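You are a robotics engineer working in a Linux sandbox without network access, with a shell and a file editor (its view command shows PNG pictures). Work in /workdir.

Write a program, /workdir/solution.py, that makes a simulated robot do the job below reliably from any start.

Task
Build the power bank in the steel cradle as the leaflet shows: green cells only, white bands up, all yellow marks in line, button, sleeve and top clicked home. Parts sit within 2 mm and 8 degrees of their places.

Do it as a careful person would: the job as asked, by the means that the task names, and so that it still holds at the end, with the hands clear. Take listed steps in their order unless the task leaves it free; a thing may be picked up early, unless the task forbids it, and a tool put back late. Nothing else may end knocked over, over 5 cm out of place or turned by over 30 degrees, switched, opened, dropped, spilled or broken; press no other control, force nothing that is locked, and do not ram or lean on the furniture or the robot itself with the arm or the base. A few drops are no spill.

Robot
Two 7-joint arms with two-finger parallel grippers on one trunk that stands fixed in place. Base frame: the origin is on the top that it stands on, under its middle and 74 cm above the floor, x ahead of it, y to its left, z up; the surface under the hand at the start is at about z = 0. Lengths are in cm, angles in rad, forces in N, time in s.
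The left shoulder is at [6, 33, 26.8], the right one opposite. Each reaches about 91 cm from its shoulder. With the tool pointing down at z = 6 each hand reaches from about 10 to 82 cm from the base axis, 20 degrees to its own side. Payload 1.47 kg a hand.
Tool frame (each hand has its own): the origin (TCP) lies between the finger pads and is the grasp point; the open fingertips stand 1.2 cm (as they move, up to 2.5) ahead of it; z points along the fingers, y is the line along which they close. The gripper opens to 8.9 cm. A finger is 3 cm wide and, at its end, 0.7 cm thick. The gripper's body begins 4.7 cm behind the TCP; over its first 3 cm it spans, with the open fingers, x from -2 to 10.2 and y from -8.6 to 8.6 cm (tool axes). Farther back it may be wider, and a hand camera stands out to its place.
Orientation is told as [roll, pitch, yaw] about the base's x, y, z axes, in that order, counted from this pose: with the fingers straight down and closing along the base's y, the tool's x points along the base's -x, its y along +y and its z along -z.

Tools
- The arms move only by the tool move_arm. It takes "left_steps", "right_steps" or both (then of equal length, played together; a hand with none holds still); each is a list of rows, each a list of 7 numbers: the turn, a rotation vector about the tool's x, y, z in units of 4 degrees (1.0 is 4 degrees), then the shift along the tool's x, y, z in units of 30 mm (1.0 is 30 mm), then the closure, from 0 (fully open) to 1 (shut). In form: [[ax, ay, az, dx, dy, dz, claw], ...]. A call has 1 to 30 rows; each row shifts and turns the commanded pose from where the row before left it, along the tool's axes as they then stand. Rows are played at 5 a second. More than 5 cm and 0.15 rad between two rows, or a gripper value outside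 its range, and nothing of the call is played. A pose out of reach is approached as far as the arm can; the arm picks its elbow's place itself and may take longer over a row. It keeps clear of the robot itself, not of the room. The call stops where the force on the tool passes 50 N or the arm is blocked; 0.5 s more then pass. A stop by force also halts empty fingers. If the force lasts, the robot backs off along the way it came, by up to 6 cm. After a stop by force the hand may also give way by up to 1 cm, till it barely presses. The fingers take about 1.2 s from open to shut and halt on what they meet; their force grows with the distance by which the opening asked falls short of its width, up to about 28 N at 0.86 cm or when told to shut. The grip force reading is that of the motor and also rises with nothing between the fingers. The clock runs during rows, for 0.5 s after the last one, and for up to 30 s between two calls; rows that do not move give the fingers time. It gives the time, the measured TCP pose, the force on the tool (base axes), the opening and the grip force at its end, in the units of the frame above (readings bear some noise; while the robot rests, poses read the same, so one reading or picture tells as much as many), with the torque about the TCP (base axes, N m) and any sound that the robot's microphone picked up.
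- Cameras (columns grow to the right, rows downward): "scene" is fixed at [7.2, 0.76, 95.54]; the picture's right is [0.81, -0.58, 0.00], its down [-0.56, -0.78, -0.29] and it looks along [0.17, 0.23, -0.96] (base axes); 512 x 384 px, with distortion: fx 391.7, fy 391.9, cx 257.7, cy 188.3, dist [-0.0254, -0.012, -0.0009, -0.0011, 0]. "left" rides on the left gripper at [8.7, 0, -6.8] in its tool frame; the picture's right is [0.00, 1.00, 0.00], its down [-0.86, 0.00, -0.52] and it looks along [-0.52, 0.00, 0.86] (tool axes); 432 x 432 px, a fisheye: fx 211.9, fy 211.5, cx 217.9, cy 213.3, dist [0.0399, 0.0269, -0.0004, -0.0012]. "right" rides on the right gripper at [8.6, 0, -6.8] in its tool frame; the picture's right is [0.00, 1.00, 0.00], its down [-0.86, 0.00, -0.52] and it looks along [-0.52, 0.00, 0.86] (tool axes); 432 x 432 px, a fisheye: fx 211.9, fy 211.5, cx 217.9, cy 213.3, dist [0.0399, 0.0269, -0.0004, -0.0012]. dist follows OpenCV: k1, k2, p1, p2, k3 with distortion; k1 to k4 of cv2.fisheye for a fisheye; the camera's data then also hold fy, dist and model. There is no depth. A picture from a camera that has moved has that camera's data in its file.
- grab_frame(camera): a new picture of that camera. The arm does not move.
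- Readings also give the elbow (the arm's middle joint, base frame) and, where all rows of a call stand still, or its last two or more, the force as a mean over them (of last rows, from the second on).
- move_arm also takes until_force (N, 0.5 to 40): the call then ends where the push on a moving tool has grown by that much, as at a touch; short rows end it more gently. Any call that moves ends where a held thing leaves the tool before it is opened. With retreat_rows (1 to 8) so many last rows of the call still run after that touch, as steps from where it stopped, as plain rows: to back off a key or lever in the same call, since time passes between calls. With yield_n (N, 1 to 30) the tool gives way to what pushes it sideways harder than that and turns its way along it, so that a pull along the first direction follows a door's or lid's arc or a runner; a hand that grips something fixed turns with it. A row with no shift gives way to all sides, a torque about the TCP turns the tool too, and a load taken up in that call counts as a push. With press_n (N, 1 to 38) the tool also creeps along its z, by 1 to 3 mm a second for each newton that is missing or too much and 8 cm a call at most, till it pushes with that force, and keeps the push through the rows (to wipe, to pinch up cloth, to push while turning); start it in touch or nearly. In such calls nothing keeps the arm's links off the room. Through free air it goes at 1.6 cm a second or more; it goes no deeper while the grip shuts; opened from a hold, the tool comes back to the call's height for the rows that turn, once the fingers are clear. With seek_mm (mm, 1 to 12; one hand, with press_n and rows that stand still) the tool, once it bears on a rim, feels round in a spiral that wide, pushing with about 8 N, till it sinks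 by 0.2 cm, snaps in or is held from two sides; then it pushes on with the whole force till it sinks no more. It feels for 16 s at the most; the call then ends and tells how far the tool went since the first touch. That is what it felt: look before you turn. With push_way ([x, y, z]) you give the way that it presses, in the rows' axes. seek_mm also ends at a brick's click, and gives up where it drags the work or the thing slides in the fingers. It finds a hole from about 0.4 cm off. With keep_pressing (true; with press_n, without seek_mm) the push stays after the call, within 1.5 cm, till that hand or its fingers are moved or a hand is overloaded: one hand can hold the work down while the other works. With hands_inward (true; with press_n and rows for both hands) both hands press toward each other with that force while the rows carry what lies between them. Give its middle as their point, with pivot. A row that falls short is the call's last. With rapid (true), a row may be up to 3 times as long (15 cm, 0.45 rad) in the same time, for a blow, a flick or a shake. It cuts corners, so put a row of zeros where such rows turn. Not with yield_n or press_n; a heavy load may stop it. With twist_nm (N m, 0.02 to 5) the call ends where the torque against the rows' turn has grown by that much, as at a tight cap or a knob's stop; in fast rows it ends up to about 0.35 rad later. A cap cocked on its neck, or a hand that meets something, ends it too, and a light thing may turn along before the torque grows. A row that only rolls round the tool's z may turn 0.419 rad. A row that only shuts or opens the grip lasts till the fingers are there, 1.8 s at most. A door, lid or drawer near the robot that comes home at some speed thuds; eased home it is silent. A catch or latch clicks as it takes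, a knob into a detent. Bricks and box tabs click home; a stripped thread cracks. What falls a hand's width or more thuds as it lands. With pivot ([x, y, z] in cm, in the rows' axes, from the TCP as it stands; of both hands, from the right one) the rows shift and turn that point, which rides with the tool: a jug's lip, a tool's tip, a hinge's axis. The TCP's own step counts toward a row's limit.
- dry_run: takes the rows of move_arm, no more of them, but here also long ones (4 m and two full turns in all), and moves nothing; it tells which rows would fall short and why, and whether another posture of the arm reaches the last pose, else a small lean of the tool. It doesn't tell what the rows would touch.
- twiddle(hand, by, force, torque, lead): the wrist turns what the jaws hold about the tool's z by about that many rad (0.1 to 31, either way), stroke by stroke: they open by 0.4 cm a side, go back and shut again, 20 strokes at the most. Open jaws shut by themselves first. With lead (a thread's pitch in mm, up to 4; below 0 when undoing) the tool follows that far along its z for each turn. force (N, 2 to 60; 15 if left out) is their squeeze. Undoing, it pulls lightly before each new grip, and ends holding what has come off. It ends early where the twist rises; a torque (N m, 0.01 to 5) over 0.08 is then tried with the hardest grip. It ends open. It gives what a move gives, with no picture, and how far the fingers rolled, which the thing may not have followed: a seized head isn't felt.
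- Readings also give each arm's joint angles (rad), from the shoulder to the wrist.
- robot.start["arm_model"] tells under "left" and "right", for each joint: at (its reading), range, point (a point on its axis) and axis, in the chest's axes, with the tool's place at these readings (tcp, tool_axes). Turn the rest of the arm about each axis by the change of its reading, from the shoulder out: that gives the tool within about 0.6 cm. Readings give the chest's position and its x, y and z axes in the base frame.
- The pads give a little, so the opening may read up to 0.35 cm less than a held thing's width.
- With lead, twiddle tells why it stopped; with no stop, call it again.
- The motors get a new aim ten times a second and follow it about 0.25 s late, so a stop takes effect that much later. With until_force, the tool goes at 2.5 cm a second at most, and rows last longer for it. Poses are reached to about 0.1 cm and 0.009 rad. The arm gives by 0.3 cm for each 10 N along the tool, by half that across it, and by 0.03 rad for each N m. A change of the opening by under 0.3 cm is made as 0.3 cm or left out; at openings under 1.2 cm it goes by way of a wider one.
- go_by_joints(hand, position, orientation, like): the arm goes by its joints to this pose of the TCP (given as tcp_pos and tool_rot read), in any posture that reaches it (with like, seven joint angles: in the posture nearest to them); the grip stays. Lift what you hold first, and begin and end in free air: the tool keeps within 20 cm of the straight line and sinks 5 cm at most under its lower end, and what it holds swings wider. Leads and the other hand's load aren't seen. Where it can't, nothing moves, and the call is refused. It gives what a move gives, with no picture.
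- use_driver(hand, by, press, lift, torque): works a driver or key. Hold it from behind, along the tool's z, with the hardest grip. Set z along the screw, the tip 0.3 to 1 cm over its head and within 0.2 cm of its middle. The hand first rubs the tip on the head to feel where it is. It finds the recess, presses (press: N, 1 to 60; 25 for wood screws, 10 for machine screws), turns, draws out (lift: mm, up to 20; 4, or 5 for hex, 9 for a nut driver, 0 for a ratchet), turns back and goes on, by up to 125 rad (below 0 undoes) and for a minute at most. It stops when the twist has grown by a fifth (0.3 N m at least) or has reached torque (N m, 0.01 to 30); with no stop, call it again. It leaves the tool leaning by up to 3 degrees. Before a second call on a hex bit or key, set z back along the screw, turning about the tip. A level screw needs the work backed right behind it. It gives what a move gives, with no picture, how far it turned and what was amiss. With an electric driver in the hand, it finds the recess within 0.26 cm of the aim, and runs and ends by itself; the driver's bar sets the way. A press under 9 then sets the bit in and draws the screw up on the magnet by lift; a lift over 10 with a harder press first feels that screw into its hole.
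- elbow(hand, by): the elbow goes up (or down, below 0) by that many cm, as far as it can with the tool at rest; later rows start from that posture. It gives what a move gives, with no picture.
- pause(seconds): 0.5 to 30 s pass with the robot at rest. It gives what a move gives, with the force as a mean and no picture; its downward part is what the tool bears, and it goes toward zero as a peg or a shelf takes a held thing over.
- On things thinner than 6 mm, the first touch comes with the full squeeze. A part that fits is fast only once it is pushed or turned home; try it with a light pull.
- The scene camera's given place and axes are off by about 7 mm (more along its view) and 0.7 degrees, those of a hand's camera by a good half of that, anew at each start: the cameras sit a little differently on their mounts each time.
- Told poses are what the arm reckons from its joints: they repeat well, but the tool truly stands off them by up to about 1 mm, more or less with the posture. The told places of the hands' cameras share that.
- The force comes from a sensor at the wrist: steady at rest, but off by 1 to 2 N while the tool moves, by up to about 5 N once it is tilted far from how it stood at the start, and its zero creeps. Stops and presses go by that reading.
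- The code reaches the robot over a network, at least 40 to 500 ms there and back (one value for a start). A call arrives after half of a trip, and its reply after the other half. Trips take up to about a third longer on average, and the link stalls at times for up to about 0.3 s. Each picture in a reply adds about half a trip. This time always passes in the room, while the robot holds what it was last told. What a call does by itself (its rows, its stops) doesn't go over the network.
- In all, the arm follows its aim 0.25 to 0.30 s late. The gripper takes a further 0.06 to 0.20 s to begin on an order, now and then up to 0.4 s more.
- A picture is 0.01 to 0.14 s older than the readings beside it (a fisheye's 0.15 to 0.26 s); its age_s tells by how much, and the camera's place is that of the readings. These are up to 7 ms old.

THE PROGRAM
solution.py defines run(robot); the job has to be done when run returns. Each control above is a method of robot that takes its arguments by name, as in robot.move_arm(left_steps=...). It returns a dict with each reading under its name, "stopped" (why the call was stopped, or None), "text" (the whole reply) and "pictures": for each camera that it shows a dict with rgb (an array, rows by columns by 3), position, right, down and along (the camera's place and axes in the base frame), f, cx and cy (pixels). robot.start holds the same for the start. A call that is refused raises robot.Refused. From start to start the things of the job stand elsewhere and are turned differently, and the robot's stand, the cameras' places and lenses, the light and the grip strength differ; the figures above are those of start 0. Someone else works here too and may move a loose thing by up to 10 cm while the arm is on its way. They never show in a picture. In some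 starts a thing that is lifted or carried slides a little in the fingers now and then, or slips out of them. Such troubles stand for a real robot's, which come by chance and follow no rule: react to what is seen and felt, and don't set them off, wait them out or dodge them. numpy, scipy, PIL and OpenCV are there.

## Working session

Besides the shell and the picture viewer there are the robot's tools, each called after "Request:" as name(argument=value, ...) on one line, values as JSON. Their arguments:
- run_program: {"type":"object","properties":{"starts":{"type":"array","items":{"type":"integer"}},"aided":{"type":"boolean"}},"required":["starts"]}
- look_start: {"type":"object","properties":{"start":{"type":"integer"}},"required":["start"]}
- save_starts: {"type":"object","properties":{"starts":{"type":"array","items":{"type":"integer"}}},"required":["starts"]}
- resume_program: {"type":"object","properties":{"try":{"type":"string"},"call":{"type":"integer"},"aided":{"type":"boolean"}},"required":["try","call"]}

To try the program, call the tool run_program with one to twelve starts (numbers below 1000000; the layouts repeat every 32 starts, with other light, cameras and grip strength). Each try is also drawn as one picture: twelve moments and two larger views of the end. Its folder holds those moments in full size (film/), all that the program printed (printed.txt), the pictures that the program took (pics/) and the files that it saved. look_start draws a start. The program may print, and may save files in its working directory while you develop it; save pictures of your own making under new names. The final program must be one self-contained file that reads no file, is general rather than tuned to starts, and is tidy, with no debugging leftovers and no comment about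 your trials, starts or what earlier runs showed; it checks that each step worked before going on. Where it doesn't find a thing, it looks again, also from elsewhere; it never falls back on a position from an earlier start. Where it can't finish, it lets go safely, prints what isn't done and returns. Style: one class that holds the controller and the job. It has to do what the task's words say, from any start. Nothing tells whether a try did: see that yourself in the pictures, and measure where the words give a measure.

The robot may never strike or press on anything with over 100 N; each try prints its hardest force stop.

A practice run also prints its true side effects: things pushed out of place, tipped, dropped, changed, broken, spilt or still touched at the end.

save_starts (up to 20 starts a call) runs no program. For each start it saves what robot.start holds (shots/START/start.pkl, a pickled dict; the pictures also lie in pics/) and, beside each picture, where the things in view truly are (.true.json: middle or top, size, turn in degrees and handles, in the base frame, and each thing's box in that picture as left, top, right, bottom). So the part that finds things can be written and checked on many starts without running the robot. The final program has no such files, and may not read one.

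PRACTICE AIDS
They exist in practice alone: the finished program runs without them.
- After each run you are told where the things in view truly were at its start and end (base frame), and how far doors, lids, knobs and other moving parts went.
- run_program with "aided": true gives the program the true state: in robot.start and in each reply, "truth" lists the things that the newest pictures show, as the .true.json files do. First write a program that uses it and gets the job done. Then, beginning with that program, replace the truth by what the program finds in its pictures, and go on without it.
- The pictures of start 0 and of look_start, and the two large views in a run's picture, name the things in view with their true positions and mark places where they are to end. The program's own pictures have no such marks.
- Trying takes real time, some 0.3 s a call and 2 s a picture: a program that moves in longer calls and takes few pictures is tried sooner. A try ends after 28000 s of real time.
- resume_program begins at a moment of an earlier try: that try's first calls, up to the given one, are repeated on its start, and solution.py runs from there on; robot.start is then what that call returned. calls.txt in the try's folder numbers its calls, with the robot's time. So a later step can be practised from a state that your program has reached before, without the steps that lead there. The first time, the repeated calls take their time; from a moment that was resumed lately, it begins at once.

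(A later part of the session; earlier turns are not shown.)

```bash
cd /workdir; cat src/m0c.py src/init.py; cat src/m2.py
```

```text
def sign(spots, beside, normals, size, colour, contrast):
    """Patches that stand out from what lies beside them and so tell which way round a thing is."""
    return Record(spots=np.array(spots, float), beside=np.array(beside, float), size=size,
                  normals=np.array(normals, float), mix=np.array(colour) / contrast)


def yellow_mark(y, z, size, contrast, normal=UP):
    return sign([(-0.2, y, z), (0.2, y, z)], [(-1.2, y, z), (1.2, y, z)], [normal] * 2, size,
                (0, 1, -1), contrast)


def white_band(radius, z, plain_z):
    ring = Rotation.from_rotvec(np.outer(np.arange(12) * np.pi / 6, UP)).apply((1, 0, 0))
    return sign(radius * ring + z * UP, radius * ring + plain_z * UP, ring, 0.45, (0, 1, 1), 0.2)


def hollows(spots, beside, normal, size):
    return sign(spots, beside, [normal] * len(spots), size, (-1, 0, 0), 0.25)


def kind(name, solids, lines=(), marks=(), signs=(), cover=(), colour=None, fill=0.9, clear=0.8,
         height=None, sides=1, same_sides=False, tube=False, falls=None, count=1, width=0, hold=None):
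    """What a thing looks like and how it is held.

    fill, clear: the shares of its inside that have its colour, and of its edges that show.
    cover: solids of another colour. sides: how often its outline repeats in a turn (0: round).
    falls: the angle by which it may have tipped after a drop. hold: where the fingertips go.
    """
    body = solids[0]
    height = height or max(solid.high for solid in solids)
    middle = pose((0, 0, height / 2))
    twins = [flat_pose(0, 0, k * np.pi / 2) for k in range(1 if same_sides else 4)]
    if signs and hold and not cover:
        twins += [middle @ pose(turn=(np.pi, 0, 0)) @ inverse(middle) @ twin for twin in twins]
    rests = [(np.eye(4), 2 * np.pi / sides if sides else 0)]
    if falls:
        rests.append((pose(turn=(falls, 0, 0)), 2 * np.pi if cover else np.pi))
    inner = body.middle + body.half * list(itertools.product((-0.6, -0.2, 0.2, 0.6), repeat=3))
    if tube:
        inner[:, :2] *= 0.93 * body.half[0] / np.abs(inner[:, :2]).max(1, keepdims=True)
    hull = np.vstack([np.insert(s.ring, 2, z, axis=1) for s in solids for z in (s.low, s.high)])
    return Record(name=name, solids=solids, shapes=[*solids, *lines, *marks], signs=signs,
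                  cover=Record(solids=cover), colour=np.array(colour), fill=fill, clear=clear,
                  height=height, middle=middle[:3, 3], hull=hull, inner=inner, round=not sides,
                  twins=twins, rests=rests, count=count, width=width, hold=hold)


# Colours are ranges of brightness, redness and blueness, as logarithms relative to the table.
ANY, GREY_RED, GREY_BLUE = (-9, 9), (-0.16, 0.08), (0.06, 0.45)
ON_ITS_SIDE, FACE_DOWN = np.pi / 2, np.pi
CRADLE = kind("cradle", [prism(0, 0, 0, 1.6, 4.76, corner=0.75), prism(0, 0, 1.6, 2.45, 3.16)],
              lines=[flat(0, 0, 2.45, 2.7)], marks=[flat(0, -4, 1.6, 0.7, 0.3)],
              signs=[yellow_mark(-4, 1.6, 0.6, 0.25)],
              colour=[(-1.3, 0.5), GREY_RED, GREY_BLUE], clear=0.65, sides=4)
SHELL = kind("shell", [prism(0, 0, 0, 2.55, 2.47, corner=0.38), prism(0, 0, 2.55, 3.55, 2.27)],
             lines=[flat(0, 0, 3.55, 2.08)], marks=[prism(0, -2.5, 1.1, 2.35, 0.5, 0.02)],
             signs=[yellow_mark(-2.5, 1.6, 1.0, 0.2, (0, -1, 0))],
             colour=[(-9, -1.2), (-0.27, 9), (-0.05, 9)], clear=0.62, height=3.6, sides=4,
             falls=ON_ITS_SIDE, width=5.0, hold=(0, 0, 1.6))
CELL = kind("cell", [disc(0, 0, 0, 6.4, 0.88)],
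            lines=[flat(0, 0, 6.4, 0.52, corner=0.52)], marks=[disc(0, 0, 5.43, 5.89, 0.89)],
            signs=[white_band(0.89, 5.66, 4.6)],
            colour=[ANY, (-9, -0.2), (-9, -0.1)], height=6.5, sides=0, same_sides=True,
            falls=ON_ITS_SIDE, count=4, width=1.8, hold=(0, 0, 5.2))
CAP = kind("cap", [prism(0, 0, 0, 0.9, 2.23, corner=0.2)],
           lines=[flat(0.7, 0, 0.9, 0.3, 1.3), flat(-0.7, 0, 0.9, 0.3, 1.3)],
           marks=[flat(0, -2.08, 0.9, 0.5, 0.15)], signs=[yellow_mark(-2.05, 0.9, 0.35, 0.08)],
           colour=[(-0.45, 9), GREY_RED, (0.05, 0.45)], fill=0.8, sides=2,
           falls=FACE_DOWN, width=4.45, hold=(0, 0, 0.15))
SOCKETS = prism(-0.4, 0.85, 0.2, 1.5, 1.28, 0.76, 0.2)
BOARD = kind("board", [prism(0, 0, 0, 0.14, 1.9, corner=0.3), SOCKETS], cover=[SOCKETS],
             lines=[flat(1.4, 1.4, 0.14, 0.2, corner=0.2), flat(-1.4, -1.4, 0.14, 0.2, corner=0.2)],
             marks=[flat(0, -1.74, 0.14, 0.5, 0.18)], signs=[yellow_mark(-1.72, 0.14, 0.36, 0.2)],
             colour=[ANY, (-9, -0.09), (0.27, 9)], fill=0.55,
             falls=FACE_DOWN, width=2.6, hold=(-0.4, 0.85, 0.6))
BUTTON = kind("button", [disc(0, 0, 0, 1.02, 0.59)],
              signs=[hollows([(0, 0, 0)] * 2, [(0.44, 0, 0), (0, 0.44, 0)], -UP, 0.5)],
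              colour=[ANY, (0.25, 9), (-9, -0.1)], height=1.1, sides=0, same_sides=True,
              falls=ON_ITS_SIDE, width=1.2, hold=(0, 0, 0.2))
SLEEVE = kind("sleeve", [prism(0, 0, 0, 5.32, 2.5, corner=0.44)], tube=True,
              lines=[flat(0, 0, 5.32, 2.33, corner=0.28)],
              colour=[ANY, (-9, -0.35), (-0.1, 0.35)], fill=0.7, clear=0.75, height=5.4, sides=4,
              same_sides=True, falls=ON_ITS_SIDE, width=5.0, hold=(0, 0, 3.4))
TOP = kind("top", [prism(0, 0, 0.45, 1.08, 2.5, corner=0.44), prism(0, 0, 0, 0.45, 2.29, corner=0.2)],
           lines=[flat(-0.4, 0.86, 1.08, 1.45, 0.89), flat(0, -0.78, 1.08, 0.75, corner=0.75)],
           marks=[flat(0, -2.1, 1.08, 0.62, 0.2)], signs=[yellow_mark(-2.1, 1.08, 0.4, 0.2)],
           colour=[(-1.7, -0.4), GREY_RED, GREY_BLUE], fill=0.5, height=1.1,
           falls=FACE_DOWN, width=5.0, hold=(0, 0, 0.3))
PARTS = [SHELL, CELL, CAP, BOARD, BUTTON, SLEEVE, TOP]

# The fixed bench in the cradle's frame: two walls, the cell stand, its rusty cell, two instruments.
BENCH = kind("bench", [prism(-33.3, 0, 0, 150, 5, 150), prism(0, 42, 0, 150, 150, 5),
                       prism(18, -3.5, 0, 2.2, 2, 10.8), prism(18, 0.8, 0, 7.1, 0.9, 0.9),
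                       prism(54, 13.5, 0, 9.4, 19.5, 5.5), prism(54, 29.4, 0, 28, 21, 7.8)])
LEAFLET = kind("leaflet", [prism(0, 0.15, 0, 29.5, 21, 0.15), prism(0, 0, 9, 30, 21, 1.2)])
LEAFLET_LEAN = pose(turn=(-0.44, 0, 0))
LEAFLET_LINES = np.array(list(itertools.product(np.arange(13, 18.1, 0.25), np.radians(range(-4, 5)))))
LEAFLET_SHIFTS = np.arange(-7, 7.1, 0.5)


def step(part, on, seat, rim, let_go=None, turns=(0,), click=False, fingertips=None):
    """A step of the leaflet. Heights are those of the part's foot: where it would meet a rim and
    where it is let go. fingertips: their opening, if the part is pushed home after letting go."""
    return Record(kind=part, on=on, seat=pose(seat), rim=rim, let_go=let_go or seat[2],
                  turns=np.radians(turns), click=click, fingertips=fingertips)


STEPS = [
    step(SHELL, CRADLE, (0, 0, 1.6), 2.45),
    *(step(CELL, SHELL, (x, y, 1.9), 5.2, 3.6, range(0, 360, 45))
      for x, y in itertools.product((1.05, -1.05), repeat=2)),
    step(CAP, SHELL, (0, 0, 7.7), 8.4),
    step(BOARD, CAP, (0, 0, 8.65), 9.3),
    step(BUTTON, BOARD, (0, -0.78, 9.2), 9.7, 9.35, (90,), click=True),
    step(SLEEVE, CAP, (0, 0, 4.2), 8.7, 4.35, (0, 90, 180, 270), click=True, fingertips=4.2),
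    step(TOP, SLEEVE, (0, 0, 9.1), 9.9, 9.55, click=True, fingertips=3.7)]

CLEAR_HEIGHT = 8.5  # cm; above this the hand clears all loose parts
SELF_GAP = 3.3  # cm that the links keep from each other
ELBOW_GAP, WRIST_GAP = 4.0, 2.0  # cm that these keep from the room
FINGER_LEEWAY = 1.3  # cm by which the fingers may come nearer
LEAST_ROOM = -0.7  # cm of the safety margins that may be used up where there is no other way
FOREARM_ROLL = 2.62  # rad; beyond it the robot swings the elbow out by itself
LEANS = np.radians([*range(-40, 71, 10), -35, 65])
MOUNT_SPREAD = np.array([0.3, 0.3, 0.4, 0.006, 0.006, 0.006])
JOINT_WEIGHTS = np.array([1, 1, 1, 1, 0.7, 0.7, 0.35])


class PowerBankBuilder:
    """Drives the arms, keeps a model of the bench from the hand cameras and builds the power bank."""

    def __init__(self, robot):
        self.robot, self.state = robot, dict(robot.start)
        self.random = np.random.default_rng(0)
        self.hand, self.claw = "left", {"left": 0.0, "right": 0.0}
        self.arms = {hand: self.read_arm(hand) for hand in self.claw}
        self.mounts = {hand: np.eye(4) for hand in self.claw}
        self.views_taken, self.table_colour = {hand: 0 for hand in self.claw}, {}
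        self.fixtures, self.stack, self.loose, self.landmarks, self.held = [], [], [], [], None
        self.tumbled, self.failed_grips, self.clicks, self.strikes = set(), [], 0, 0
        self.last_view, self.lens, self.viewpoints = {}, {}, []
        self.patches, self.unseen = np.zeros((0, 3)), np.zeros(0)
        self.leaflet_scores = np.zeros((len(LEAFLET_LINES), len(LEAFLET_SHIFTS)))


    # ------------------------------------------------------------------ pictures

    def view_of(self, picture, hand):
        """A hand camera's picture, with what the fits need to know of it."""
        axes = np.transpose([picture["right"], picture["down"], picture["along"]])
        rgb = cv2.GaussianBlur(picture["rgb"].astype(np.float32), (0, 0), 0.7)
        robot = np.vstack([self.body_spheres("left"), self.body_spheres("right"),
                           *(beads(*capsule) for capsule in MAST_CAPSULES)])
        robot = robot[np.linalg.norm(robot[:, :3] - picture["position"], axis=1) > robot[:, 3] + 2]
        view = Record(hand=hand, rgb=rgb, size=np.array(rgb.shape[1::-1]), robot=robot,
                      lens=picture["dist"],
                      told=pose(picture["position"], Rotation.from_matrix(axes).as_matrix()),
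                      focal=np.array([picture["f"], picture["fy"]]),
                      middle=np.array([picture["cx"], picture["cy"]]))
        gx, gy = cv2.Sobel(rgb, -1, 1, 0) / 8, cv2.Sobel(rgb, -1, 0, 1) / 8
        slopes = np.array([np.linalg.norm(gx * np.cos(a) + gy * np.sin(a), axis=2)
                           for a in np.arange(8, dtype=np.float32) * np.float32(np.pi / 8)])
        usual = cv2.GaussianBlur(slopes.max(0), (0, 0), 2.5) + 2 * np.median(slopes.max(0))
        view.edges = np.clip((slopes - np.roll(slopes, 4, 0)) / usual, 0, 1).astype(np.float16)
        return view

    def camera(self, view):
        return view.told @ self.mounts[view.hand]

    def project(self, view, points):
        """Pixels of points given in the base frame."""
        local = apply(inverse(self.camera(view)), points)
        radius = np.linalg.norm(local[..., :2], axis=-1) + 1e-9
        angle = np.arctan2(radius, local[..., 2])
        bent = angle * np.polyval([*view.lens[::-1], 1], angle ** 2)
        return view.middle + view.focal * local[..., :2] * (bent / radius)[..., None]

    @staticmethod
    def sample(image, pixels):
        """An image's values between its pixels."""
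        pixels = np.clip(pixels, 0, np.array(image.shape[1::-1]) - 1.001)
        x, y = np.moveaxis(pixels.astype(int), -1, 0)
        u, v = np.moveaxis(pixels % 1, -1, 0).reshape(2, *x.shape, *[1] * (image.ndim - 2))
        return ((1 - v) * ((1 - u) * image[y, x] + u * image[y, x + 1])
                + v * ((1 - u) * image[y + 1, x] + u * image[y + 1, x + 1]))

    def in_sight(self, view, points, things, margin=-0.04):
        """Which points lie in the picture, hidden neither by the robot nor by those things."""
        eye, pixels = self.camera(view)[:3, 3], self.project(view, points)
        seen = ((pixels > 4) & (pixels < view.size - 5)).all(1)
        angles = (pixels - view.middle) / view.focal
        seen &= (np.linalg.norm(angles, axis=1) < 1.12) & (angles[:, 1] < 0.62)  # lens rim, palm
        ways, centres = points[seen] - eye, view.robot[:, :3] - eye
        dots, squares = ways @ centres.T, (ways ** 2).sum(1, keepdims=True)
        share = np.clip(dots / squares, 0, 1)
        gaps = (centres ** 2).sum(1) - 2 * share * dots + share ** 2 * squares
        clear = (gaps > (1.12 * view.robot[:, 3] + 0.06) ** 2).all(1)
        for thing in things:
            into = inverse(thing.pose)
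            for solid in thing.kind.solids:
                outside = solid.normals @ apply(into, eye) - solid.limits - margin
                rates = ways @ (solid.normals @ into[:3, :3]).T + 1e-12
                enter = np.where(rates < 0, -outside / rates, 0).max(1)
                clear &= enter > np.where(rates > 0, -outside / rates, 1).min(1)
        seen[seen] = clear
        return seen

    def edges_of(self, view, thing):
        """Points on a thing's edges as this view has them, and the way each edge runs."""
        eye, kind = apply(inverse(thing.pose), self.camera(view)[:3, 3]), thing.kind
        points, ways = [], []
        for shape in kind.shapes:
            for z in {shape.high, shape.low if shape.half[2] > 0.1 else shape.high}:
                points.append(np.insert(shape.outline, 2, z, axis=1))
                ways.append(np.insert(shape.along, 2, 0, axis=1))
            heights = np.arange(shape.low + 0.15, shape.high - 0.1, 0.25)
            bearing = np.angle((shape.ring - eye[:2]) @ [1, 1j] / ((shape.middle - eye) @ [1, 1j, 0]))
            if np.ptp(bearing) < 2.5:
                for side in shape.ring[[bearing.argmin(), bearing.argmax()]]:
                    points.append(np.c_[np.tile(side, (len(heights), 1)), heights])
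                    ways.append(np.tile(UP, (len(heights), 1)))
        return apply(thing.pose, np.vstack(points)), np.vstack(ways) @ thing.pose[:3, :3].T

    def shown_edges(self, view, things, others):
        """The visible edge points of things, and the direction across each edge in the picture."""
        points, ways = (np.vstack(x) for x in zip(*(self.edges_of(view, t) for t in things)))
        seen = self.in_sight(view, points, [*things, *others])
        points, ways = points[seen], ways[seen]
        across = (self.project(view, points + 0.01 * ways) - self.project(view, points))[:, ::-1]
        return points, across * [1, -1] / (np.linalg.norm(across, axis=1, keepdims=True) + 1e-12)

    def pixel_rates(self, view, points, frame):
        """How the pixels of points change as the points shift along and turn about a frame."""
        pixels, axes = self.project(view, points), frame[:3, :3].T
        moves = [*axes, *(np.cross(axis, points - frame[:3, 3]) for axis in axes)]
        return np.stack([self.project(view, points + 1e-4 * m) - pixels for m in moves], -1) / 1e-4

    def find_edges(self, view, pixels, across, reach):
        """How far across from each pixel the picture has an edge, and how clear that is (0..1)."""
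        steps = np.arange(-4, 4.1, 0.5)
        spots = pixels[:, None] + steps[:, None] * across[:, None]
        along = across[:, None, ::-1] * [1, -1]
        profile = sum(self.sample(view.rgb, spots + k * along) for k in (-1.2, 0, 1.2)) / 3
        slope = np.linalg.norm(profile[:, 2:] - profile[:, :-2], axis=2)
        before, at, after = slope[:, :-2], slope[:, 1:-1], slope[:, 2:]
        peaks = (at > before) & (at >= after) & (at > 0.3 * slope.max(1, keepdims=True))
        offsets = steps[2:-2] + 0.25 * (after - before) / np.maximum(2 * at - before - after, 1e-6)
        best = (peaks * at * np.exp(-0.5 * (offsets / reach) ** 2)).argmax(1)
        chosen = np.arange(len(pixels)), best
        found = peaks[chosen]
        return np.where(found, offsets[chosen], 0), found * np.clip(at[chosen] / 8 - 0.4, 0, 1)

    def fit(self, view, things, frame, spread, others=()):
        """Moves things as one, about a frame and within a spread, till their edges fit the view.

        Returns the move, the share of edge points that the picture bears out, and those points.
        """
        total, prior = np.zeros(6), np.diag(1 / np.square(spread))
        for reach in (2.0, 1.5, 1.0, 1.0, 0.8):
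            move = frame @ pose(total[:3], total[3:]) @ inverse(frame)
            moved = [Record(kind=t.kind, pose=move @ t.pose) for t in things]
            points, across = self.shown_edges(view, moved, others)
            if len(points) < 10:
                return None
            pixels = self.project(view, points)
            offsets, clear = self.find_edges(view, pixels, across, reach)
            rates = np.einsum("ni,nij->nj", across, self.pixel_rates(view, points, move @ frame))
            step, left = np.zeros(6), offsets
            for _ in range(3):
                weights = clear / (1 + (1.5 * left / reach) ** 2) ** 2
                normal = rates.T * weights @ rates
                step = np.linalg.solve(normal + prior, rates.T * weights @ offsets - prior @ total)
                left = offsets - rates @ step
            total += step
        move = frame @ pose(total[:3], total[3:]) @ inverse(frame)
        return Record(view=view, move=move, change=total, across=across, weights=weights,
                      pixels=pixels + offsets[:, None] * across, count=len(points),
                      points=apply(inverse(moved[0].pose), points),
                      support=np.mean(np.minimum(2 * clear, 1) * (np.abs(left) < 0.8)))

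    def adjust(self, things):
        """Corrects the cameras' mounts and the things' places so that all sightings agree."""
        hands = list(self.mounts)
        size = 6 * len(hands) + 3 * len(things)
        for scale in (3.0, 1.5, 0.8, 0.6):
            normal, pull = 1e-3 * np.eye(size), np.zeros(size)
            for i, mount in enumerate(self.mounts.values()):
                own = np.arange(6 * i, 6 * i + 6)
                normal[own, own] = 1 / MOUNT_SPREAD ** 2
                pull[own] = -np.r_[mount[:3, 3], turn_between(np.eye(4), mount)] / MOUNT_SPREAD ** 2
            for i, thing in enumerate(things):
                for seen in thing.sightings:
                    view, points = seen.view, apply(thing.pose, seen.points)
                    offsets = ((seen.pixels - self.project(view, points)) * seen.across).sum(1)
                    rates = np.concatenate([
                        -self.pixel_rates(view, points, self.camera(view)),
                        self.pixel_rates(view, points, pose(thing.pose[:3, 3]))[..., [0, 1, 5]]], 2)
                    rates = np.einsum("ni,nij->nj", seen.across, rates)
                    weights = seen.weights / (1 + (offsets / scale) ** 2) * min(1, 60 / seen.count)
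                    own = np.r_[6 * hands.index(view.hand) + np.arange(6),
                                6 * len(hands) + 3 * i + np.arange(3)]
                    normal[np.ix_(own, own)] += rates.T * weights @ rates
                    pull[own] += rates.T * weights @ offsets
            step = np.linalg.solve(normal, pull)
            for hand, change in zip(hands, step[:6 * len(hands)].reshape(-1, 6)):
                self.mounts[hand] = self.mounts[hand] @ pose(change[:3], change[3:])
            for thing, (x, y, yaw) in zip(things, step[6 * len(hands):].reshape(-1, 3)):
                turned = flat_pose(0, 0, yaw * (not thing.kind.round or thing.pose[2, 2] ** 2 < 0.5))
                thing.pose = pose(thing.pose[:3, 3] + (x, y, 0), (turned @ thing.pose)[:3, :3])
```

```bash
cd /workdir; cat src/m3.py
```

```text
    # ------------------------------------------------------------------ finding things

    def others(self, *apart):
        """All that stands on the bench or is in the hand, apart from these things."""
        things = [*self.fixtures, *self.stack, *self.loose]
        if self.held:
            self.held.pose = self.tool() @ self.held.in_hand
            things.append(self.held)
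        return [thing for thing in things if all(thing is not t for t in apart)]

    def ground(self, spacing):
        """A grid over the part of the table where things may lie."""
        frame, spans = np.eye(4), ((8, 80), (-65, 65))
        if self.stack:
            frame, spans = self.stack[0].pose, ((-27.5, 32), (-38, 26))
        xs, ys = np.meshgrid(*(np.arange(*span, spacing) for span in spans))
        return apply(frame, np.stack([xs, ys, 0 * xs], -1))

    def read_colours(self, view):
        """Gives a view each pixel's brightness, redness and blueness relative to the table."""
        logs = np.log(view.rgb + 8)
        shades = np.stack([logs.mean(2), logs[..., 0] - logs[..., 1], logs[..., 2] - logs[..., 1]], 2)
        spots = self.ground(1.5).reshape(-1, 3)
        spots = spots[np.linalg.norm(spots - view.told[:3, 3], axis=1) < 1.8 * view.told[2, 3] + 8]
        spots = spots[self.in_sight(view, spots, self.others())]
        if len(spots) > 40:
            seen = self.sample(shades, self.project(view, spots))
            low, high = np.percentile(seen[:, 2], (5, 25))
            table = np.median(seen[(seen[:, 2] >= low) & (seen[:, 2] <= high)], axis=0)
            alike = (np.abs(seen - table) < (0.6, 0.05, 0.05)).all(1)
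            self.table_colour[view.hand] = np.median(seen[alike], axis=0) if alike.any() else table
        table = self.table_colour.get(view.hand, np.median(shades, (0, 1)))
        view.shades = (shades - table).astype(np.float32)

    @staticmethod
    def coloured(view, kind):
        return cv2.inRange(view.shades, *map(tuple, kind.colour.T.tolist())).astype(np.float32) / 255

    @staticmethod
    def resting(kind, turn, spot):
        """The pose, so turned, with the thing's middle over a spot and its foot at its level."""
        lowest = (kind.hull @ turn[:3, :3].T)[:, 2].min()
        return pose(np.subtract(spot, [*(turn[:3, :3] @ kind.middle)[:2], lowest]), turn[:3, :3])

    @staticmethod
    def middle(thing):
        return apply(thing.pose, thing.kind.middle)

    def distance(self, view, thing):
        return np.linalg.norm(self.middle(thing) - self.camera(view)[:3, 3])

    def filled(self, view, thing, others):
        """How much of a thing's inside is in sight, and how much of that has its colour."""
        inner = apply(thing.pose, thing.kind.inner)
        seen = self.in_sight(view, inner, others)
        bare = seen & self.in_sight(view, inner, [Record(kind=thing.kind.cover, pose=thing.pose)])
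        share = self.sample(self.coloured(view, thing.kind), self.project(view, inner[bare]))
        return seen.mean(), min(1.0, share.mean() / thing.kind.fill) if len(share) > 4 else 0.5

    def spills(self, view, thing):
        """How much of a rim just outside a thing's outline still has the thing's colour."""
        outline = self.project(view, apply(thing.pose, thing.kind.hull)).astype(np.float32)
        inside = np.zeros(view.rgb.shape[:2], np.uint8)
        cv2.fillConvexPoly(inside, np.rint(cv2.convexHull(outline)).astype(np.int32), 1)
        near, far = (cv2.dilate(inside, np.ones((k, k), np.uint8)) for k in (7, 13))
        return self.coloured(view, thing.kind)[far > near].mean() if inside.any() else 1.0

    def match(self, view, kind, poses, reach, others):
        """The thing that fits the view best, each pose being shifted over the table within reach."""
        colour, last = self.coloured(view, kind), view.size - 1
        distance = np.linalg.norm(poses[0][:3, 3] - self.camera(view)[:3, 3])
        steps = np.arange(0, reach, max(distance / 190, reach / (14 if len(poses) > 1 else 28)))
        shifts = np.array(list(itertools.product(np.r_[-steps[:0:-1], steps], repeat=2)))
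        found = []
        for guess in poses:
            edge, across = self.shown_edges(view, [Record(kind=kind, pose=guess)], others)
            inner = apply(guess, kind.inner[::3])
            inner = inner[self.in_sight(view, inner, others)]
            if len(edge) < 12 or len(inner) < 4:
                continue
            edge, across = edge[::1 + len(edge) // 110], across[::1 + len(edge) // 110]
            points = np.vstack([edge, inner])
            rates = self.pixel_rates(view, points, np.eye(4))[..., :2]
            pixels = self.project(view, points) + (rates @ shifts.T).transpose(2, 0, 1)
            x, y = np.clip(np.rint(pixels), 0, last).astype(int).transpose(2, 0, 1)
            way = np.rint(np.arctan2(across[:, 1], across[:, 0]) * 8 / np.pi).astype(int) % 8
            score = view.edges[way, y[:, :len(edge)], x[:, :len(edge)]].mean(1, dtype=np.float32)
            score += 0.5 * np.minimum(colour[y[:, len(edge):], x[:, len(edge):]].mean(1) / kind.fill, 1)
            found.append((score.max(), flat_pose(*shifts[score.argmax()]) @ guess))
        best = None
        for _, guess in sorted(found, key=lambda entry: -entry[0])[:2]:
            thing = Record(kind=kind, pose=guess, sightings=[], misses=0)
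            frame = pose(self.middle(thing))
            upright = kind.round and abs(guess[2, 2]) > 0.7
            spread = [0.3, 0.3, 0.02, 0.003, 0.003, 1e-4 if upright else 0.08]
            seen = self.fit(view, [thing], frame, spread, others)
            if seen:
                x, y, *_, yaw = seen.change
                thing.pose = frame @ flat_pose(x, y, yaw) @ inverse(frame) @ guess
                thing.sightings, thing.fill = [seen], self.filled(view, thing, others)[1]
                thing.support = seen.support / kind.clear / (0.8 if guess[2, 2] < -0.5 else 1.0)
                thing.quality = seen.quality = thing.support * min(1.0, thing.fill / 0.8)
                best = thing if best is None or thing.quality > best.quality else best
        return best

    def track(self, view, thing):
        """Adds a sighting of a known thing, or notes that it has been moved or is gone."""
        others, distance = self.others(thing), self.distance(view, thing)
        shown, fill = self.filled(view, thing, others)
        if shown < 0.3 or distance > 55:
            return
        settled = self.views_taken[view.hand] > 3 and len(thing.sightings) > 1
        plain = shown > 0.7 and distance < 35 and thing.kind is not CRADLE
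        enough = np.interp(distance, (13, 20), (0.48, 0.65))  # close by, the hand's shadow dims it
        for reach in (0.25, 1.0) if settled else (2.0,):
            found = self.match(view, thing.kind, [thing.pose], reach, others)
            if found and found.support * min(1, 0.45 + found.fill) > enough:
                break
        else:
            thing.misses += plain * (1 if fill > 0.4 else 3)
            if thing.misses >= min(3, 1 + len(thing.sightings)):
                self.lose(thing)
            return
        if settled and np.linalg.norm(self.middle(found) - self.middle(thing)) > 0.25 + 0.015 * distance:
            if not plain:
                return
            self.landmarks.append(Record(**vars(thing)))
            thing.sightings, thing.pose = [], found.pose
        thing.sightings, thing.misses = thing.sightings[-7:] + found.sightings, 0

    def lose(self, thing, radius=9.0):
        """Forgets where a thing is, and marks the table round its last place as worth a look."""
        self.loose = [t for t in self.loose if t is not thing]
        if len(thing.sightings) > 1:
            self.landmarks.append(thing)
            self.tumbled.add(thing.kind.name)
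        gaps = np.linalg.norm(self.patches[:, :2] - self.middle(thing)[:2], axis=1)
        self.unseen = np.maximum(self.unseen, 0.03 + np.exp(-0.5 * (gaps / radius) ** 2))

    def likely_spots(self, view, kind, turn):
        """Places where the view has the colour of a thing so turned, and no known thing is."""
        extent = np.ptp(kind.hull @ turn[:3, :3].T, axis=0)
        ground, eye = self.ground(0.4), self.camera(view)[:3, 3]
        near = np.linalg.norm(ground - eye, axis=2) < (70 if kind is CRADLE else 30 + 3 * extent.max())
        colour, votes = self.coloured(view, kind), np.zeros(near.shape, np.float32)
        heights = extent[2] * np.array([0.2, 0.5, 0.8] if extent[2] > 3 else [0.5])
        for height in heights:
            points = ground[near] + height * UP
            vote = self.sample(colour, self.project(view, points))
            behind = eye + (points[vote > 0] - eye) * eye[2] / (eye[2] - height)
            vote[vote > 0] *= (self.in_sight(view, points[vote > 0], self.fixtures[1:])
                               & self.in_sight(view, behind, self.others(*self.fixtures[1:]), 0.35))
            votes[near] += vote / len(heights)
        size = np.sqrt(extent[0] * extent[1]) / 0.4
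        inside, around = (cv2.GaussianBlur(votes, (0, 0), k * size) for k in (0.3, 0.9))
        blobs = (inside - around) / kind.fill
        window = np.ones((2 * int(size / 2) + 3,) * 2, np.uint8)
        peaks = (blobs > 0.16) & (blobs == cv2.dilate(blobs, window))
        return ground[peaks][np.argsort(-blobs[peaks])][:kind.count + 2]

    def discover(self, view, kind):
        """New things of a kind that the view shows."""
        found, reach = [], 0.8 + 0.35 * np.ptp(kind.hull, axis=0).max()
        for turn, span in kind.rests[:None if kind.name in self.tumbled else 1]:
            yaws = np.arange(0, span, np.pi / 24) if span else [0.0]
            for spot in self.likely_spots(view, kind, turn):
                poses = [self.resting(kind, flat_pose(0, 0, yaw) @ turn, spot) for yaw in yaws]
                thing = self.match(view, kind, poses, reach, self.others())
                if thing and self.filled(view, thing, self.others())[0] > 0.5:
                    thing.quality -= max(0.0, self.spills(view, thing) - 0.2) + 0.05 * (turn[2, 2] < 0.5)
                    found.append(thing)
        return found

    def overlap(self, a, b):
        """Whether either thing's middle part lies in the other."""
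        def within(thing, other):
            points = apply(inverse(other.pose) @ thing.pose, thing.kind.inner)
            return any((points @ s.normals.T < s.limits + 0.1).all(1).any() for s in other.kind.solids)
        return within(a, b) or within(b, a)

    def evidence(self, view, thing, others):
        """How well a view bears out the signs of a thing in that pose; below 0 it belies them."""
        total = 0.0
        for mark in thing.kind.signs:
            spots, beside = apply(thing.pose, mark.spots), apply(thing.pose, mark.beside)
            towards = self.camera(view)[:3, 3] - spots
            facing = (towards * (mark.normals @ thing.pose[:3, :3].T)).sum(1)
            width = mark.size * view.focal[0] * facing / (towards ** 2).sum(1)
            shown = self.in_sight(view, np.vstack([spots, beside]), [thing, *others])
            shown = shown.reshape(2, -1).all(0) & (width > 1.2)
            shown &= facing > 0.2 * np.linalg.norm(towards, axis=1)
            if shown.any():
                shades = [self.sample(view.shades, self.project(view, p[shown])) for p in (spots, beside)]
                contrast = np.median((shades[0] - shades[1]) @ mark.mix)
                total += np.clip(contrast - 1, -1, 1) * min(1.0, (width[shown].max() - 1.2) / 2)
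        return total

    def orient(self, thing):
        """Picks, among the poses with the same outline, the one that the signs bear out."""
        twins, others = thing.kind.twins, self.others(thing)
        poses = [thing.pose @ twin for twin in twins]
        scores = np.array([sum(self.evidence(seen.view, Record(kind=thing.kind, pose=T), others)
                               for seen in thing.sightings) for T in poses])
        scores += [0.6 * T[2, 2] * (abs(T[2, 2]) > 0.5) for T in poses]
        best = int(np.argmax(scores - 1e-3 * np.arange(len(twins))))
        thing.pose = poses[best]
        for seen in thing.sightings:
            seen.points = apply(inverse(twins[best]), seen.points)
        rivals = [i for i, T in enumerate(poses) if i != best
                  and (thing.pose[2, 2] > 0.9 or T[:3, 2] @ thing.pose[:3, 2] < 0)]
        thing.margin = scores[best] - max(scores[rivals], default=-9)
        thing.rivals = [poses[i] for i in rivals if scores[best] - scores[i] < 0.9]

    def place_leaflet(self, view):
        """Scores the leaflet's possible places by where the view shows paper and where table."""
        cradle = self.stack[0].pose
        spots = np.array(list(itertools.product(np.arange(-27, 30, 0.7), np.arange(12, 20, 0.4), [0])))
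        seen = apply(cradle, spots)
        near = np.linalg.norm(seen - self.camera(view)[:3, 3], axis=1) < 45
        near &= self.in_sight(view, seen, self.others(*self.fixtures[1:]), 0.3)
        if near.any():
            shades = self.sample(view.shades, self.project(view, seen[near]))
            paper = np.clip((shades[:, 2] - 0.06) / 0.04, -1, 1)
            eye = apply(inverse(cradle), self.camera(view)[:3, 3])
            for i, (y, yaw) in enumerate(LEAFLET_LINES):
                into = inverse(flat_pose(0, y, yaw) @ LEAFLET_LEAN)
                start, ends = apply(into, eye), apply(into, spots[near])
                behind = ends[:, 1] * start[1] < 0
                share = start[1] / (start[1] - ends[behind, 1])
                crossing = start[0] + share * (ends[behind, 0] - start[0])
                self.leaflet_scores[i] += (np.abs(crossing - LEAFLET_SHIFTS[:, None]) < 21) @ paper[behind]
        line, shift = np.nonzero(self.leaflet_scores >= self.leaflet_scores.max() - 8)
        nearest = cradle @ flat_pose(0, *min(LEAFLET_LINES[line].tolist()))
        self.fixtures = [Record(kind=BENCH, pose=cradle)]
        for x in {LEAFLET_SHIFTS[shift.min()], LEAFLET_SHIFTS[shift.max()]}:
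            self.fixtures.append(Record(kind=LEAFLET, pose=nearest @ flat_pose(x, 0) @ LEAFLET_LEAN))

    def clearness(self, view, points, others):
        """How surely a view would show a small thing at each of these points (0..1)."""
        gaps = np.linalg.norm(points - self.camera(view)[:3, 3], axis=1)
        return self.in_sight(view, points, others) * np.clip((40 - gaps) / 14, 0, 0.85)

    def place_cradle(self, view):
        """Takes the cradle from a view that plainly shows it and its mark, and maps the table by it."""
        found = [thing for thing in self.discover(view, CRADLE) if thing.quality > 0.7]
        for thing in found:
            self.orient(thing)
        found = [thing for thing in found if thing.margin > 0.5]
        if found:
            cradle = max(found, key=lambda thing: thing.quality)
            cradle.seat, self.stack = np.eye(4), [cradle]
            patches = self.ground(3.0).reshape(-1, 3)
            x, y, _ = apply(inverse(cradle.pose), patches).T
            taken = (np.maximum(abs(x), abs(y)) <= 5) | (abs(x - 18) <= 2.5) & (abs(y + 3.5) <= 11)
            self.patches = patches[((y < 15) | (x > 22)) & ~taken]
            self.unseen = np.exp(-0.5 * (np.linalg.norm(self.patches - cradle.pose[:3, 3], axis=1) / 20) ** 2)

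    def study(self, view):
        """Brings all that is known of the bench up to date with a new view."""
        self.views_taken[view.hand] += 1
        self.read_colours(view)
        if self.stack:
            self.track(view, self.stack[0])
        else:
            self.place_cradle(view)
        if not self.stack:
            return
        self.place_leaflet(view)
        for thing in list(self.loose):
            self.track(view, thing)
        wanted = [k for k in PARTS if sum(t.kind is k for t in self.others(*self.loose)) < k.count]
        found = [t for t in self.loose if len(t.sightings) < 2 and t.sightings[-1].view is not view]
        self.loose = [thing for thing in self.loose if all(thing is not t for t in found)]
        found += [thing for k in wanted for thing in self.discover(view, k)]
        for thing in sorted(found, key=lambda thing: -thing.quality):
            if thing.quality > 0.7 and not any(self.overlap(thing, t) for t in self.others()):
                self.loose.append(thing)
        self.adjust([self.stack[0], *self.loose, *self.landmarks])
        for thing in self.loose:
            if thing.sightings[-1].view is view:
                self.orient(thing)
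        self.unseen *= 1 - self.clearness(view, self.patches, self.others())
```

```bash
cd /workdir; sed -n 1,300p src/m4.py
```

```text
    # ------------------------------------------------------------------ looking round

    def look(self):
        self.call("pause", seconds=0.5)
        picture = self.call("grab_frame", camera=self.hand)["pictures"][self.hand]
        view = self.view_of(picture, self.hand)
        self.study(view)
        old, self.last_view[self.hand] = self.last_view[self.hand], view
        old.rgb, old.edges, old.shades = None, None, old.shades.astype(np.float16)
        self.viewpoints.append(view.told[:3, 3])
        return view

    def go(self, plan):
        self.travel(plan.posture, self.surroundings(self.opening(), load=self.load_of(self.held)))

    def plan_way(self, way, world, posture=None):
        """The best posture for a way of the tool: near the given one and not far from the usual."""
        posture = self.joints() if posture is None else posture
        usual = np.r_[self.arms[self.hand].usual[:6], posture[6]]
        return self.posture_along(way, world, (posture + usual) / 2)

    def look_for(self, points, weights, normals=None):
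        """Looks from the new place that shows the most of these points."""
        gaps = np.linalg.norm(points[:, None] - points, axis=2)
        centre = points[(np.exp(-0.5 * (gaps / 12) ** 2) @ weights).argmax()]
        sight = Record(**vars(self.last_view[self.hand]))
        gripper, others = np.vstack(self.hand_spheres(self.opening())), self.others(self.held)
        gripper = gripper[np.linalg.norm(gripper[:, :3] - self.lens[self.hand][:3, 3], axis=1) > 6]
        options = []
        shifts = np.arange(-16, 17, 8)
        for x, y, yaw, z in itertools.product(shifts, shifts, np.arange(8) * np.pi / 4, (15, 21)):
            tool = flat_pose(centre[0] + x, centre[1] + y, yaw, z) @ pose(turn=TOOL_DOWN)
            sight.told = tool @ self.lens[self.hand]
            sight.robot = np.c_[apply(tool, gripper[:, :3]), gripper[:, 3]]
            worth = weights * self.clearness(sight, points, others)
            if normals is not None:
                towards = sight.told[:3, 3] - points
                facing = (towards * normals).sum(1) / np.linalg.norm(towards, axis=1)
                worth *= np.clip(2.5 * facing - 0.5, 0, 1)
            been = np.linalg.norm(np.reshape(self.viewpoints[-8:], (-1, 3)) - sight.told[:3, 3], axis=1)
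            options.append((worth.sum() * np.prod(1 - 0.8 * np.exp(-0.5 * (been / 5) ** 2)), tool))
        self.unseen[np.linalg.norm(self.patches[:, :2] - centre[:2], axis=1) < 9] *= 0.7
        world, plans = self.surroundings(self.opening()), []
        for worth, tool in sorted(options, key=lambda option: -option[0]):
            if worth <= 0 or len(plans) > 14 or plans and worth < 0.5 * plans[0].worth:
                break
            plan = self.plan_way([tool], world)
            if plan and plan.room > 0.8:
                plan.worth = worth
                plans.append(plan)
        if not plans:
            return False
        self.go(max(plans, key=lambda plan: plan.worth / (2.5 + plan.cost)))
        self.look()
        return True

    def find_cradle(self):
        """Looks for the cradle from where the hands are, turning the wrists if need be."""
        for hand in self.arms:
            self.last_view[hand] = self.view_of(self.robot.start["pictures"][hand], hand)
            self.lens[hand] = inverse(self.tool(hand)) @ self.last_view[hand].told
            self.study(self.last_view[hand])
        starts = {hand: self.tool(hand) for hand in self.arms}
        for lean, hand, turn in itertools.product((0, 0.3), self.arms, (-1.3, 1.3, -2.6, 2.6, 0)):
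            if self.stack:
                break
            self.hand = hand
            tool = starts[hand] @ pose(turn=(0, 0, turn)) @ pose(turn=(0, lean, 0))
            plan = self.posture_along([tool], self.surroundings(FULL_OPENING), self.joints())
            if plan and plan.room > 0 and np.abs(plan.posture - self.joints())[:6].max() < 0.7:
                self.go(plan)
                self.look()
        if not self.stack:
            raise Setback("the cradle is nowhere to be seen")

    def lacking(self):
        """The kinds of which fewer parts are known for sure than the power bank needs."""
        sure = [*self.stack, *(thing for thing in self.loose if len(thing.sightings) > 1)]
        return [kind for kind in PARTS if sum(thing.kind is kind for thing in sure) < kind.count]

    def find(self, kind):
        """Looks round till all parts are known, and which way round one of this kind is."""
        def appeal(part):
            return ((part.pose[2, 2] > 0.9) + 0.3 * np.mean([seen.quality for seen in part.sightings])
                    - 0.005 * np.linalg.norm(self.middle(part) - self.tool()[:3, 3]))

        for attempt in range(40):
            doubtful = [self.middle(t) + t.kind.height * UP for t in self.loose if len(t.sightings) < 2]
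            choice = [t for t in self.loose if t.kind is kind and len(t.sightings) > 1]
            if self.lacking() and (doubtful or self.unseen.max() > 0.05) and (attempt < 8 or not choice):
                worth = self.unseen > 0.1 * self.unseen.max()
                weights = np.r_[self.unseen[worth], np.full(len(doubtful), 3.0)]
                if self.look_for(np.vstack([self.patches[worth], *doubtful]), weights) or not choice:
                    continue
            if not choice:
                break
            thing = max(choice, key=appeal)
            if not thing.rivals or attempt > 30:
                return thing
            signs = [(apply(T, mark.spots), mark.normals @ T[:3, :3].T)
                     for T in (thing.pose, *thing.rivals) for mark in kind.signs]
            spots, normals = (np.vstack(values) for values in zip(*signs))
            if not self.look_for(spots, np.ones(len(spots)), normals):
                return thing
        if self.strikes % 2:
            self.change_hands()
        self.tumbled.add(kind.name)
        self.unseen[:] = 1.0
        self.strikes += 1
        raise Setback(f"no {kind.name} is to be seen")

    def plan_rest(self):
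        """A posture in which this arm waits, high up and out of the other one's way."""
        arm, world = self.arms[self.hand], self.surroundings(FULL_OPENING)
        tools = [flat_pose(*arm.foot[:2], bearing) @ flat_pose(30, 0, yaw, 48) @ pose(turn=TOOL_DOWN)
                 for bearing in np.arange(-0.5, 1.1, 0.5) * np.sign(arm.foot[1]) for yaw in (0, 1.6, -1.6)]
        postures = np.vstack([self.postures_for(tool)[::2] for tool in tools])
        room = np.minimum(self.arm_room(postures, world), self.hand_room(self.tools_at(postures), world))

        def worth(posture):
            spheres = self.body_spheres(self.hand, posture)[np.count_nonzero(arm.link < 2):]
            low = spheres[spheres[:, 2] < 52]
            gaps = [(np.linalg.norm(low[:, :2] - spot, axis=1) - low[:, 3]).min()
                    for spot in (self.stack[0].pose[:2, 3], (18, 0.3 * arm.foot[1]))]
            return np.minimum(gaps, 18).sum() - 3 * np.linalg.norm((posture - arm.usual) * JOINT_WEIGHTS)
        return max(postures[room > 2], key=worth, default=self.joints())

    def change_hands(self):
        """Sends the working arm to its rest and goes on with the other one."""
        arm = self.arms[self.hand]
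        self.go(Record(posture=arm.rest))
        self.hand = OTHER[self.hand]

    # ------------------------------------------------------------------ taking a part

    @staticmethod
    def load_of(thing):
        """A thing in the hand as spheres in the tool frame."""
        if thing is None:
            return None
        half = np.ptp(thing.kind.hull, axis=0) / 2
        radius = min(half.min(), 1.3)
        spots = [np.linspace(radius - h, h - radius, int(np.ceil(h / radius))) for h in half]
        centres = thing.kind.hull.min(0) + half + list(itertools.product(*spots))
        return np.c_[apply(thing.in_hand, centres), np.full(len(centres), radius)]

    def raised(self, tool, height):
        """A pose of the tool so much higher: straight up, or slanting away from an arm's foot."""
        away = min((tool[:2, 3] - arm.foot[:2] for arm in self.arms.values()), key=np.linalg.norm)
        distance = np.linalg.norm(away)
        return pose((*away / distance * min(0.3 * height, 0.9) * (distance < 12), height)) @ tool

    def way_down(self, tool, height):
        """Poses on the way down to a pose of the tool."""
        return [self.raised(tool, h) for h in np.linspace(height, 0, int(height / 1.8) + 2)]

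    def headroom(self, tool, opening, load=None):
        """How far the tool has to rise for hand and load to be above all loose parts."""
        spheres = np.vstack([*self.hand_spheres(opening), *([] if load is None else [load])])
        return CLEAR_HEIGHT + 0.3 - (apply(tool, spheres[:, :3])[:, 2] - spheres[:, 3]).min()

    def feel_down(self, goal, step=0.3):
        """Goes toward a pose till the hand touches something; tells whether it got there."""
        for _ in range(4):
            before = self.tool()[:3, 3]
            stopped = self.line(goal, step, until_force=4.5)["stopped"]
            self.check_hold()
            if not stopped or np.linalg.norm(self.tool()[:3, 3] - goal[:3, 3]) < 0.1:
                return True
            if np.linalg.norm(self.tool()[:3, 3] - before) < 0.15:
                break
        return False

    def rise(self, least=0.0):
        """Lifts the hand straight up, till it and its load are above all loose parts."""
        height = max(least, self.headroom(self.tool(), self.opening(), self.load_of(self.held)))
        first, last = (self.raised(self.tool(), h) for h in (min(height, 3.0), height))
        for goal in [first] * bool(np.any(first[:2, 3] != self.tool()[:2, 3])) + [last] * 3:
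            if self.tool()[2, 3] < goal[2, 3] - 0.3:
                self.line(goal, 1.5)
                self.check_hold()

    def check_hold(self):
        """Raises a Setback if the fingers have closed further on the part that they held."""
        held = self.held
        if not held or self.opening() > held.width - 0.35:
            return
        self.call("pause", seconds=2.0)
        if self.opening() > 0.6 * held.width:
            held.width = self.opening()
            self.gauge_held(self.look(), 2.0)
            raise Setback(f"the {held.kind.name} slid in the fingers")
        held.pose, held.sightings, self.held = self.tool() @ held.in_hand, [], None
        self.tumbled.add(held.kind.name)
        self.lose(held)
        self.set_fingers(6.0)
        raise Setback(f"the {held.kind.name} slipped out of the fingers")

    def refit(self, view, things, frame, spread, home=None, tether=0.15):
        """Corrects the poses of things to what this view shows; tells whether it shows them.

        With home, a point that the frame should be near, it also starts from beside them, so as
        not to take one edge for the next; tether is what a cm from that point counts against a fit.
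        """
        others, found = self.others(*things), []
        for x, y in itertools.product((0,) if home is None else (0, -0.22, 0.22), repeat=2):
            shift = flat_pose(x, y)
            guesses = [Record(kind=thing.kind, pose=shift @ thing.pose) for thing in things]
            seen = self.fit(view, guesses, shift @ frame, spread, others)
            if seen and seen.support > 0.3:
                move = seen.move @ shift
                away = 0 if home is None else np.linalg.norm((move @ frame)[:2, 3] - home[:2])
                found.append((seen.support - tether * away, move))
        for thing in things if found else ():
            thing.pose = max(found, key=lambda entry: entry[0])[1] @ thing.pose
        return bool(found)

    def gauge_held(self, view, slide):
        """Measures how the part sits in the fingers; it may have slid down so far, and swung."""
        held, tool = self.held, self.tool()
        spread = [0.08, 0.08, 0.3, 0.005, 0.04, 0.01] if slide else [0.1, 0.06, 0.04, 0.003, 0.01, 0.01]
        held.pose = tool @ held.in_hand
        frame = pose(apply(tool, (0, 0, tip_ahead(held.width) - 0.6)), tool[:3, :3])
        others, found = self.others(held), []
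        for drop in np.arange(0, slide + 0.01, 0.3):
            guess = Record(kind=held.kind, pose=pose(-drop * UP) @ held.pose)
            seen = self.fit(view, [guess], frame, spread, others)
            if seen:
                found.append((seen.support - 0.1 * drop, seen.move @ guess.pose))
        support, fitted = max(found, key=lambda entry: entry[0], default=(0, None))
        if support > 0.3:
            held.in_hand = inverse(tool) @ fitted
        return support

    def approach(self, thing, grip, gape):
        """Brings the fingers to a loose part, checking on the way down that it still is there."""
        self.set_fingers(gape)
        self.go(grip.plan)
        planned = grip.goal
        top = apply(thing.pose, thing.kind.hull)[:, 2].max()
        over = top + 1.0 + self.headroom(planned, gape) - CLEAR_HEIGHT
        upright = thing.kind.round and abs(thing.pose[2, 2]) > 0.7
        spread = [0.15, 0.15, 0.01, 0.002, 0.002, 1e-4 if upright else 0.03]
        for height in (over, 0.0, None):
            view = self.look()
            known, frame = any(thing is t for t in self.loose), pose(self.middle(thing))
            seen = known and not thing.misses and self.refit(view, [thing], frame, spread, frame[:3, 3])
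            if known and not seen:
                self.lose(thing, 4.0)
            goal = thing.pose @ grip.tool
            if (not seen or np.linalg.norm(goal[:3, 3] - planned[:3, 3]) > 0.8
                    or np.linalg.norm(turn_between(goal, planned)) > 0.25):
                raise Setback(f"the {thing.kind.name} is not where it was")
            if height is None:
                self.line(goal)
            elif not self.feel_down(self.raised(goal, height), 0.6 if height else 0.3):
                raise Setback(f"the fingers met something beside the {thing.kind.name}")
            elif not gape:
                break
        if gape and np.linalg.norm(self.tool()[:3, 3] - goal[:3, 3]) > 0.35:
            self.arms[self.hand].shunned.append(self.joints())
            raise Setback(f"the hand fell short of the {thing.kind.name}")
        return goal

    def take(self, thing, grip):
        """Picks a loose part up and measures how it sits in the fingers."""
        gape = grip.width + 1.4
        goal = self.approach(thing, grip, gape)
        self.set_fingers(0)
        if abs(self.opening() - grip.width) > 0.3:
            self.set_fingers(gape)
            self.lose(thing)
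            raise Setback(f"the fingers did not close on the {thing.kind.name} as they should")
        error = inverse(self.tool()) @ goal
        error = pose(error[:3, 3] * (1, 0, 1), turn_between(np.eye(4), error) * (0, 1, 0))
        self.loose = [t for t in self.loose if t is not thing]
        self.landmarks.append(thing)
        self.held = Record(kind=thing.kind, width=grip.width, stand=grip.stand, tries=grip.tries,
                           in_hand=error @ inverse(grip.tool) @ grip.spin)
        self.failed_grips.pop()
        self.gauge_held(self.look(), 0)
        self.rise()

    # ------------------------------------------------------------------ building

    def seat_of(self, step):
        """Where a step's part belongs, going by the part that guides it in."""
        guide = next(thing for thing in self.stack if thing.kind is step.on)
        place = inverse(self.stack[0].pose) @ guide.pose @ inverse(guide.seat)
        yaw = (yaw_of(place) + np.pi / 4) % (np.pi / 2) - np.pi / 4
        middle = apply(place, guide.seat[:3, 3] + guide.kind.middle)
        return self.stack[0].pose @ flat_pose(*middle[:2], yaw) @ step.seat

    def tool_at(self, step, turn, foot, in_hand):
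        """The tool's pose that holds the part over its seat, its foot at this height."""
        return self.seat_of(step) @ flat_pose(0, 0, turn, foot - step.seat[2, 3]) @ inverse(in_hand)

    def stack_top(self):
        """The height of the build so far; the cap's posts stand out above its plate."""
```

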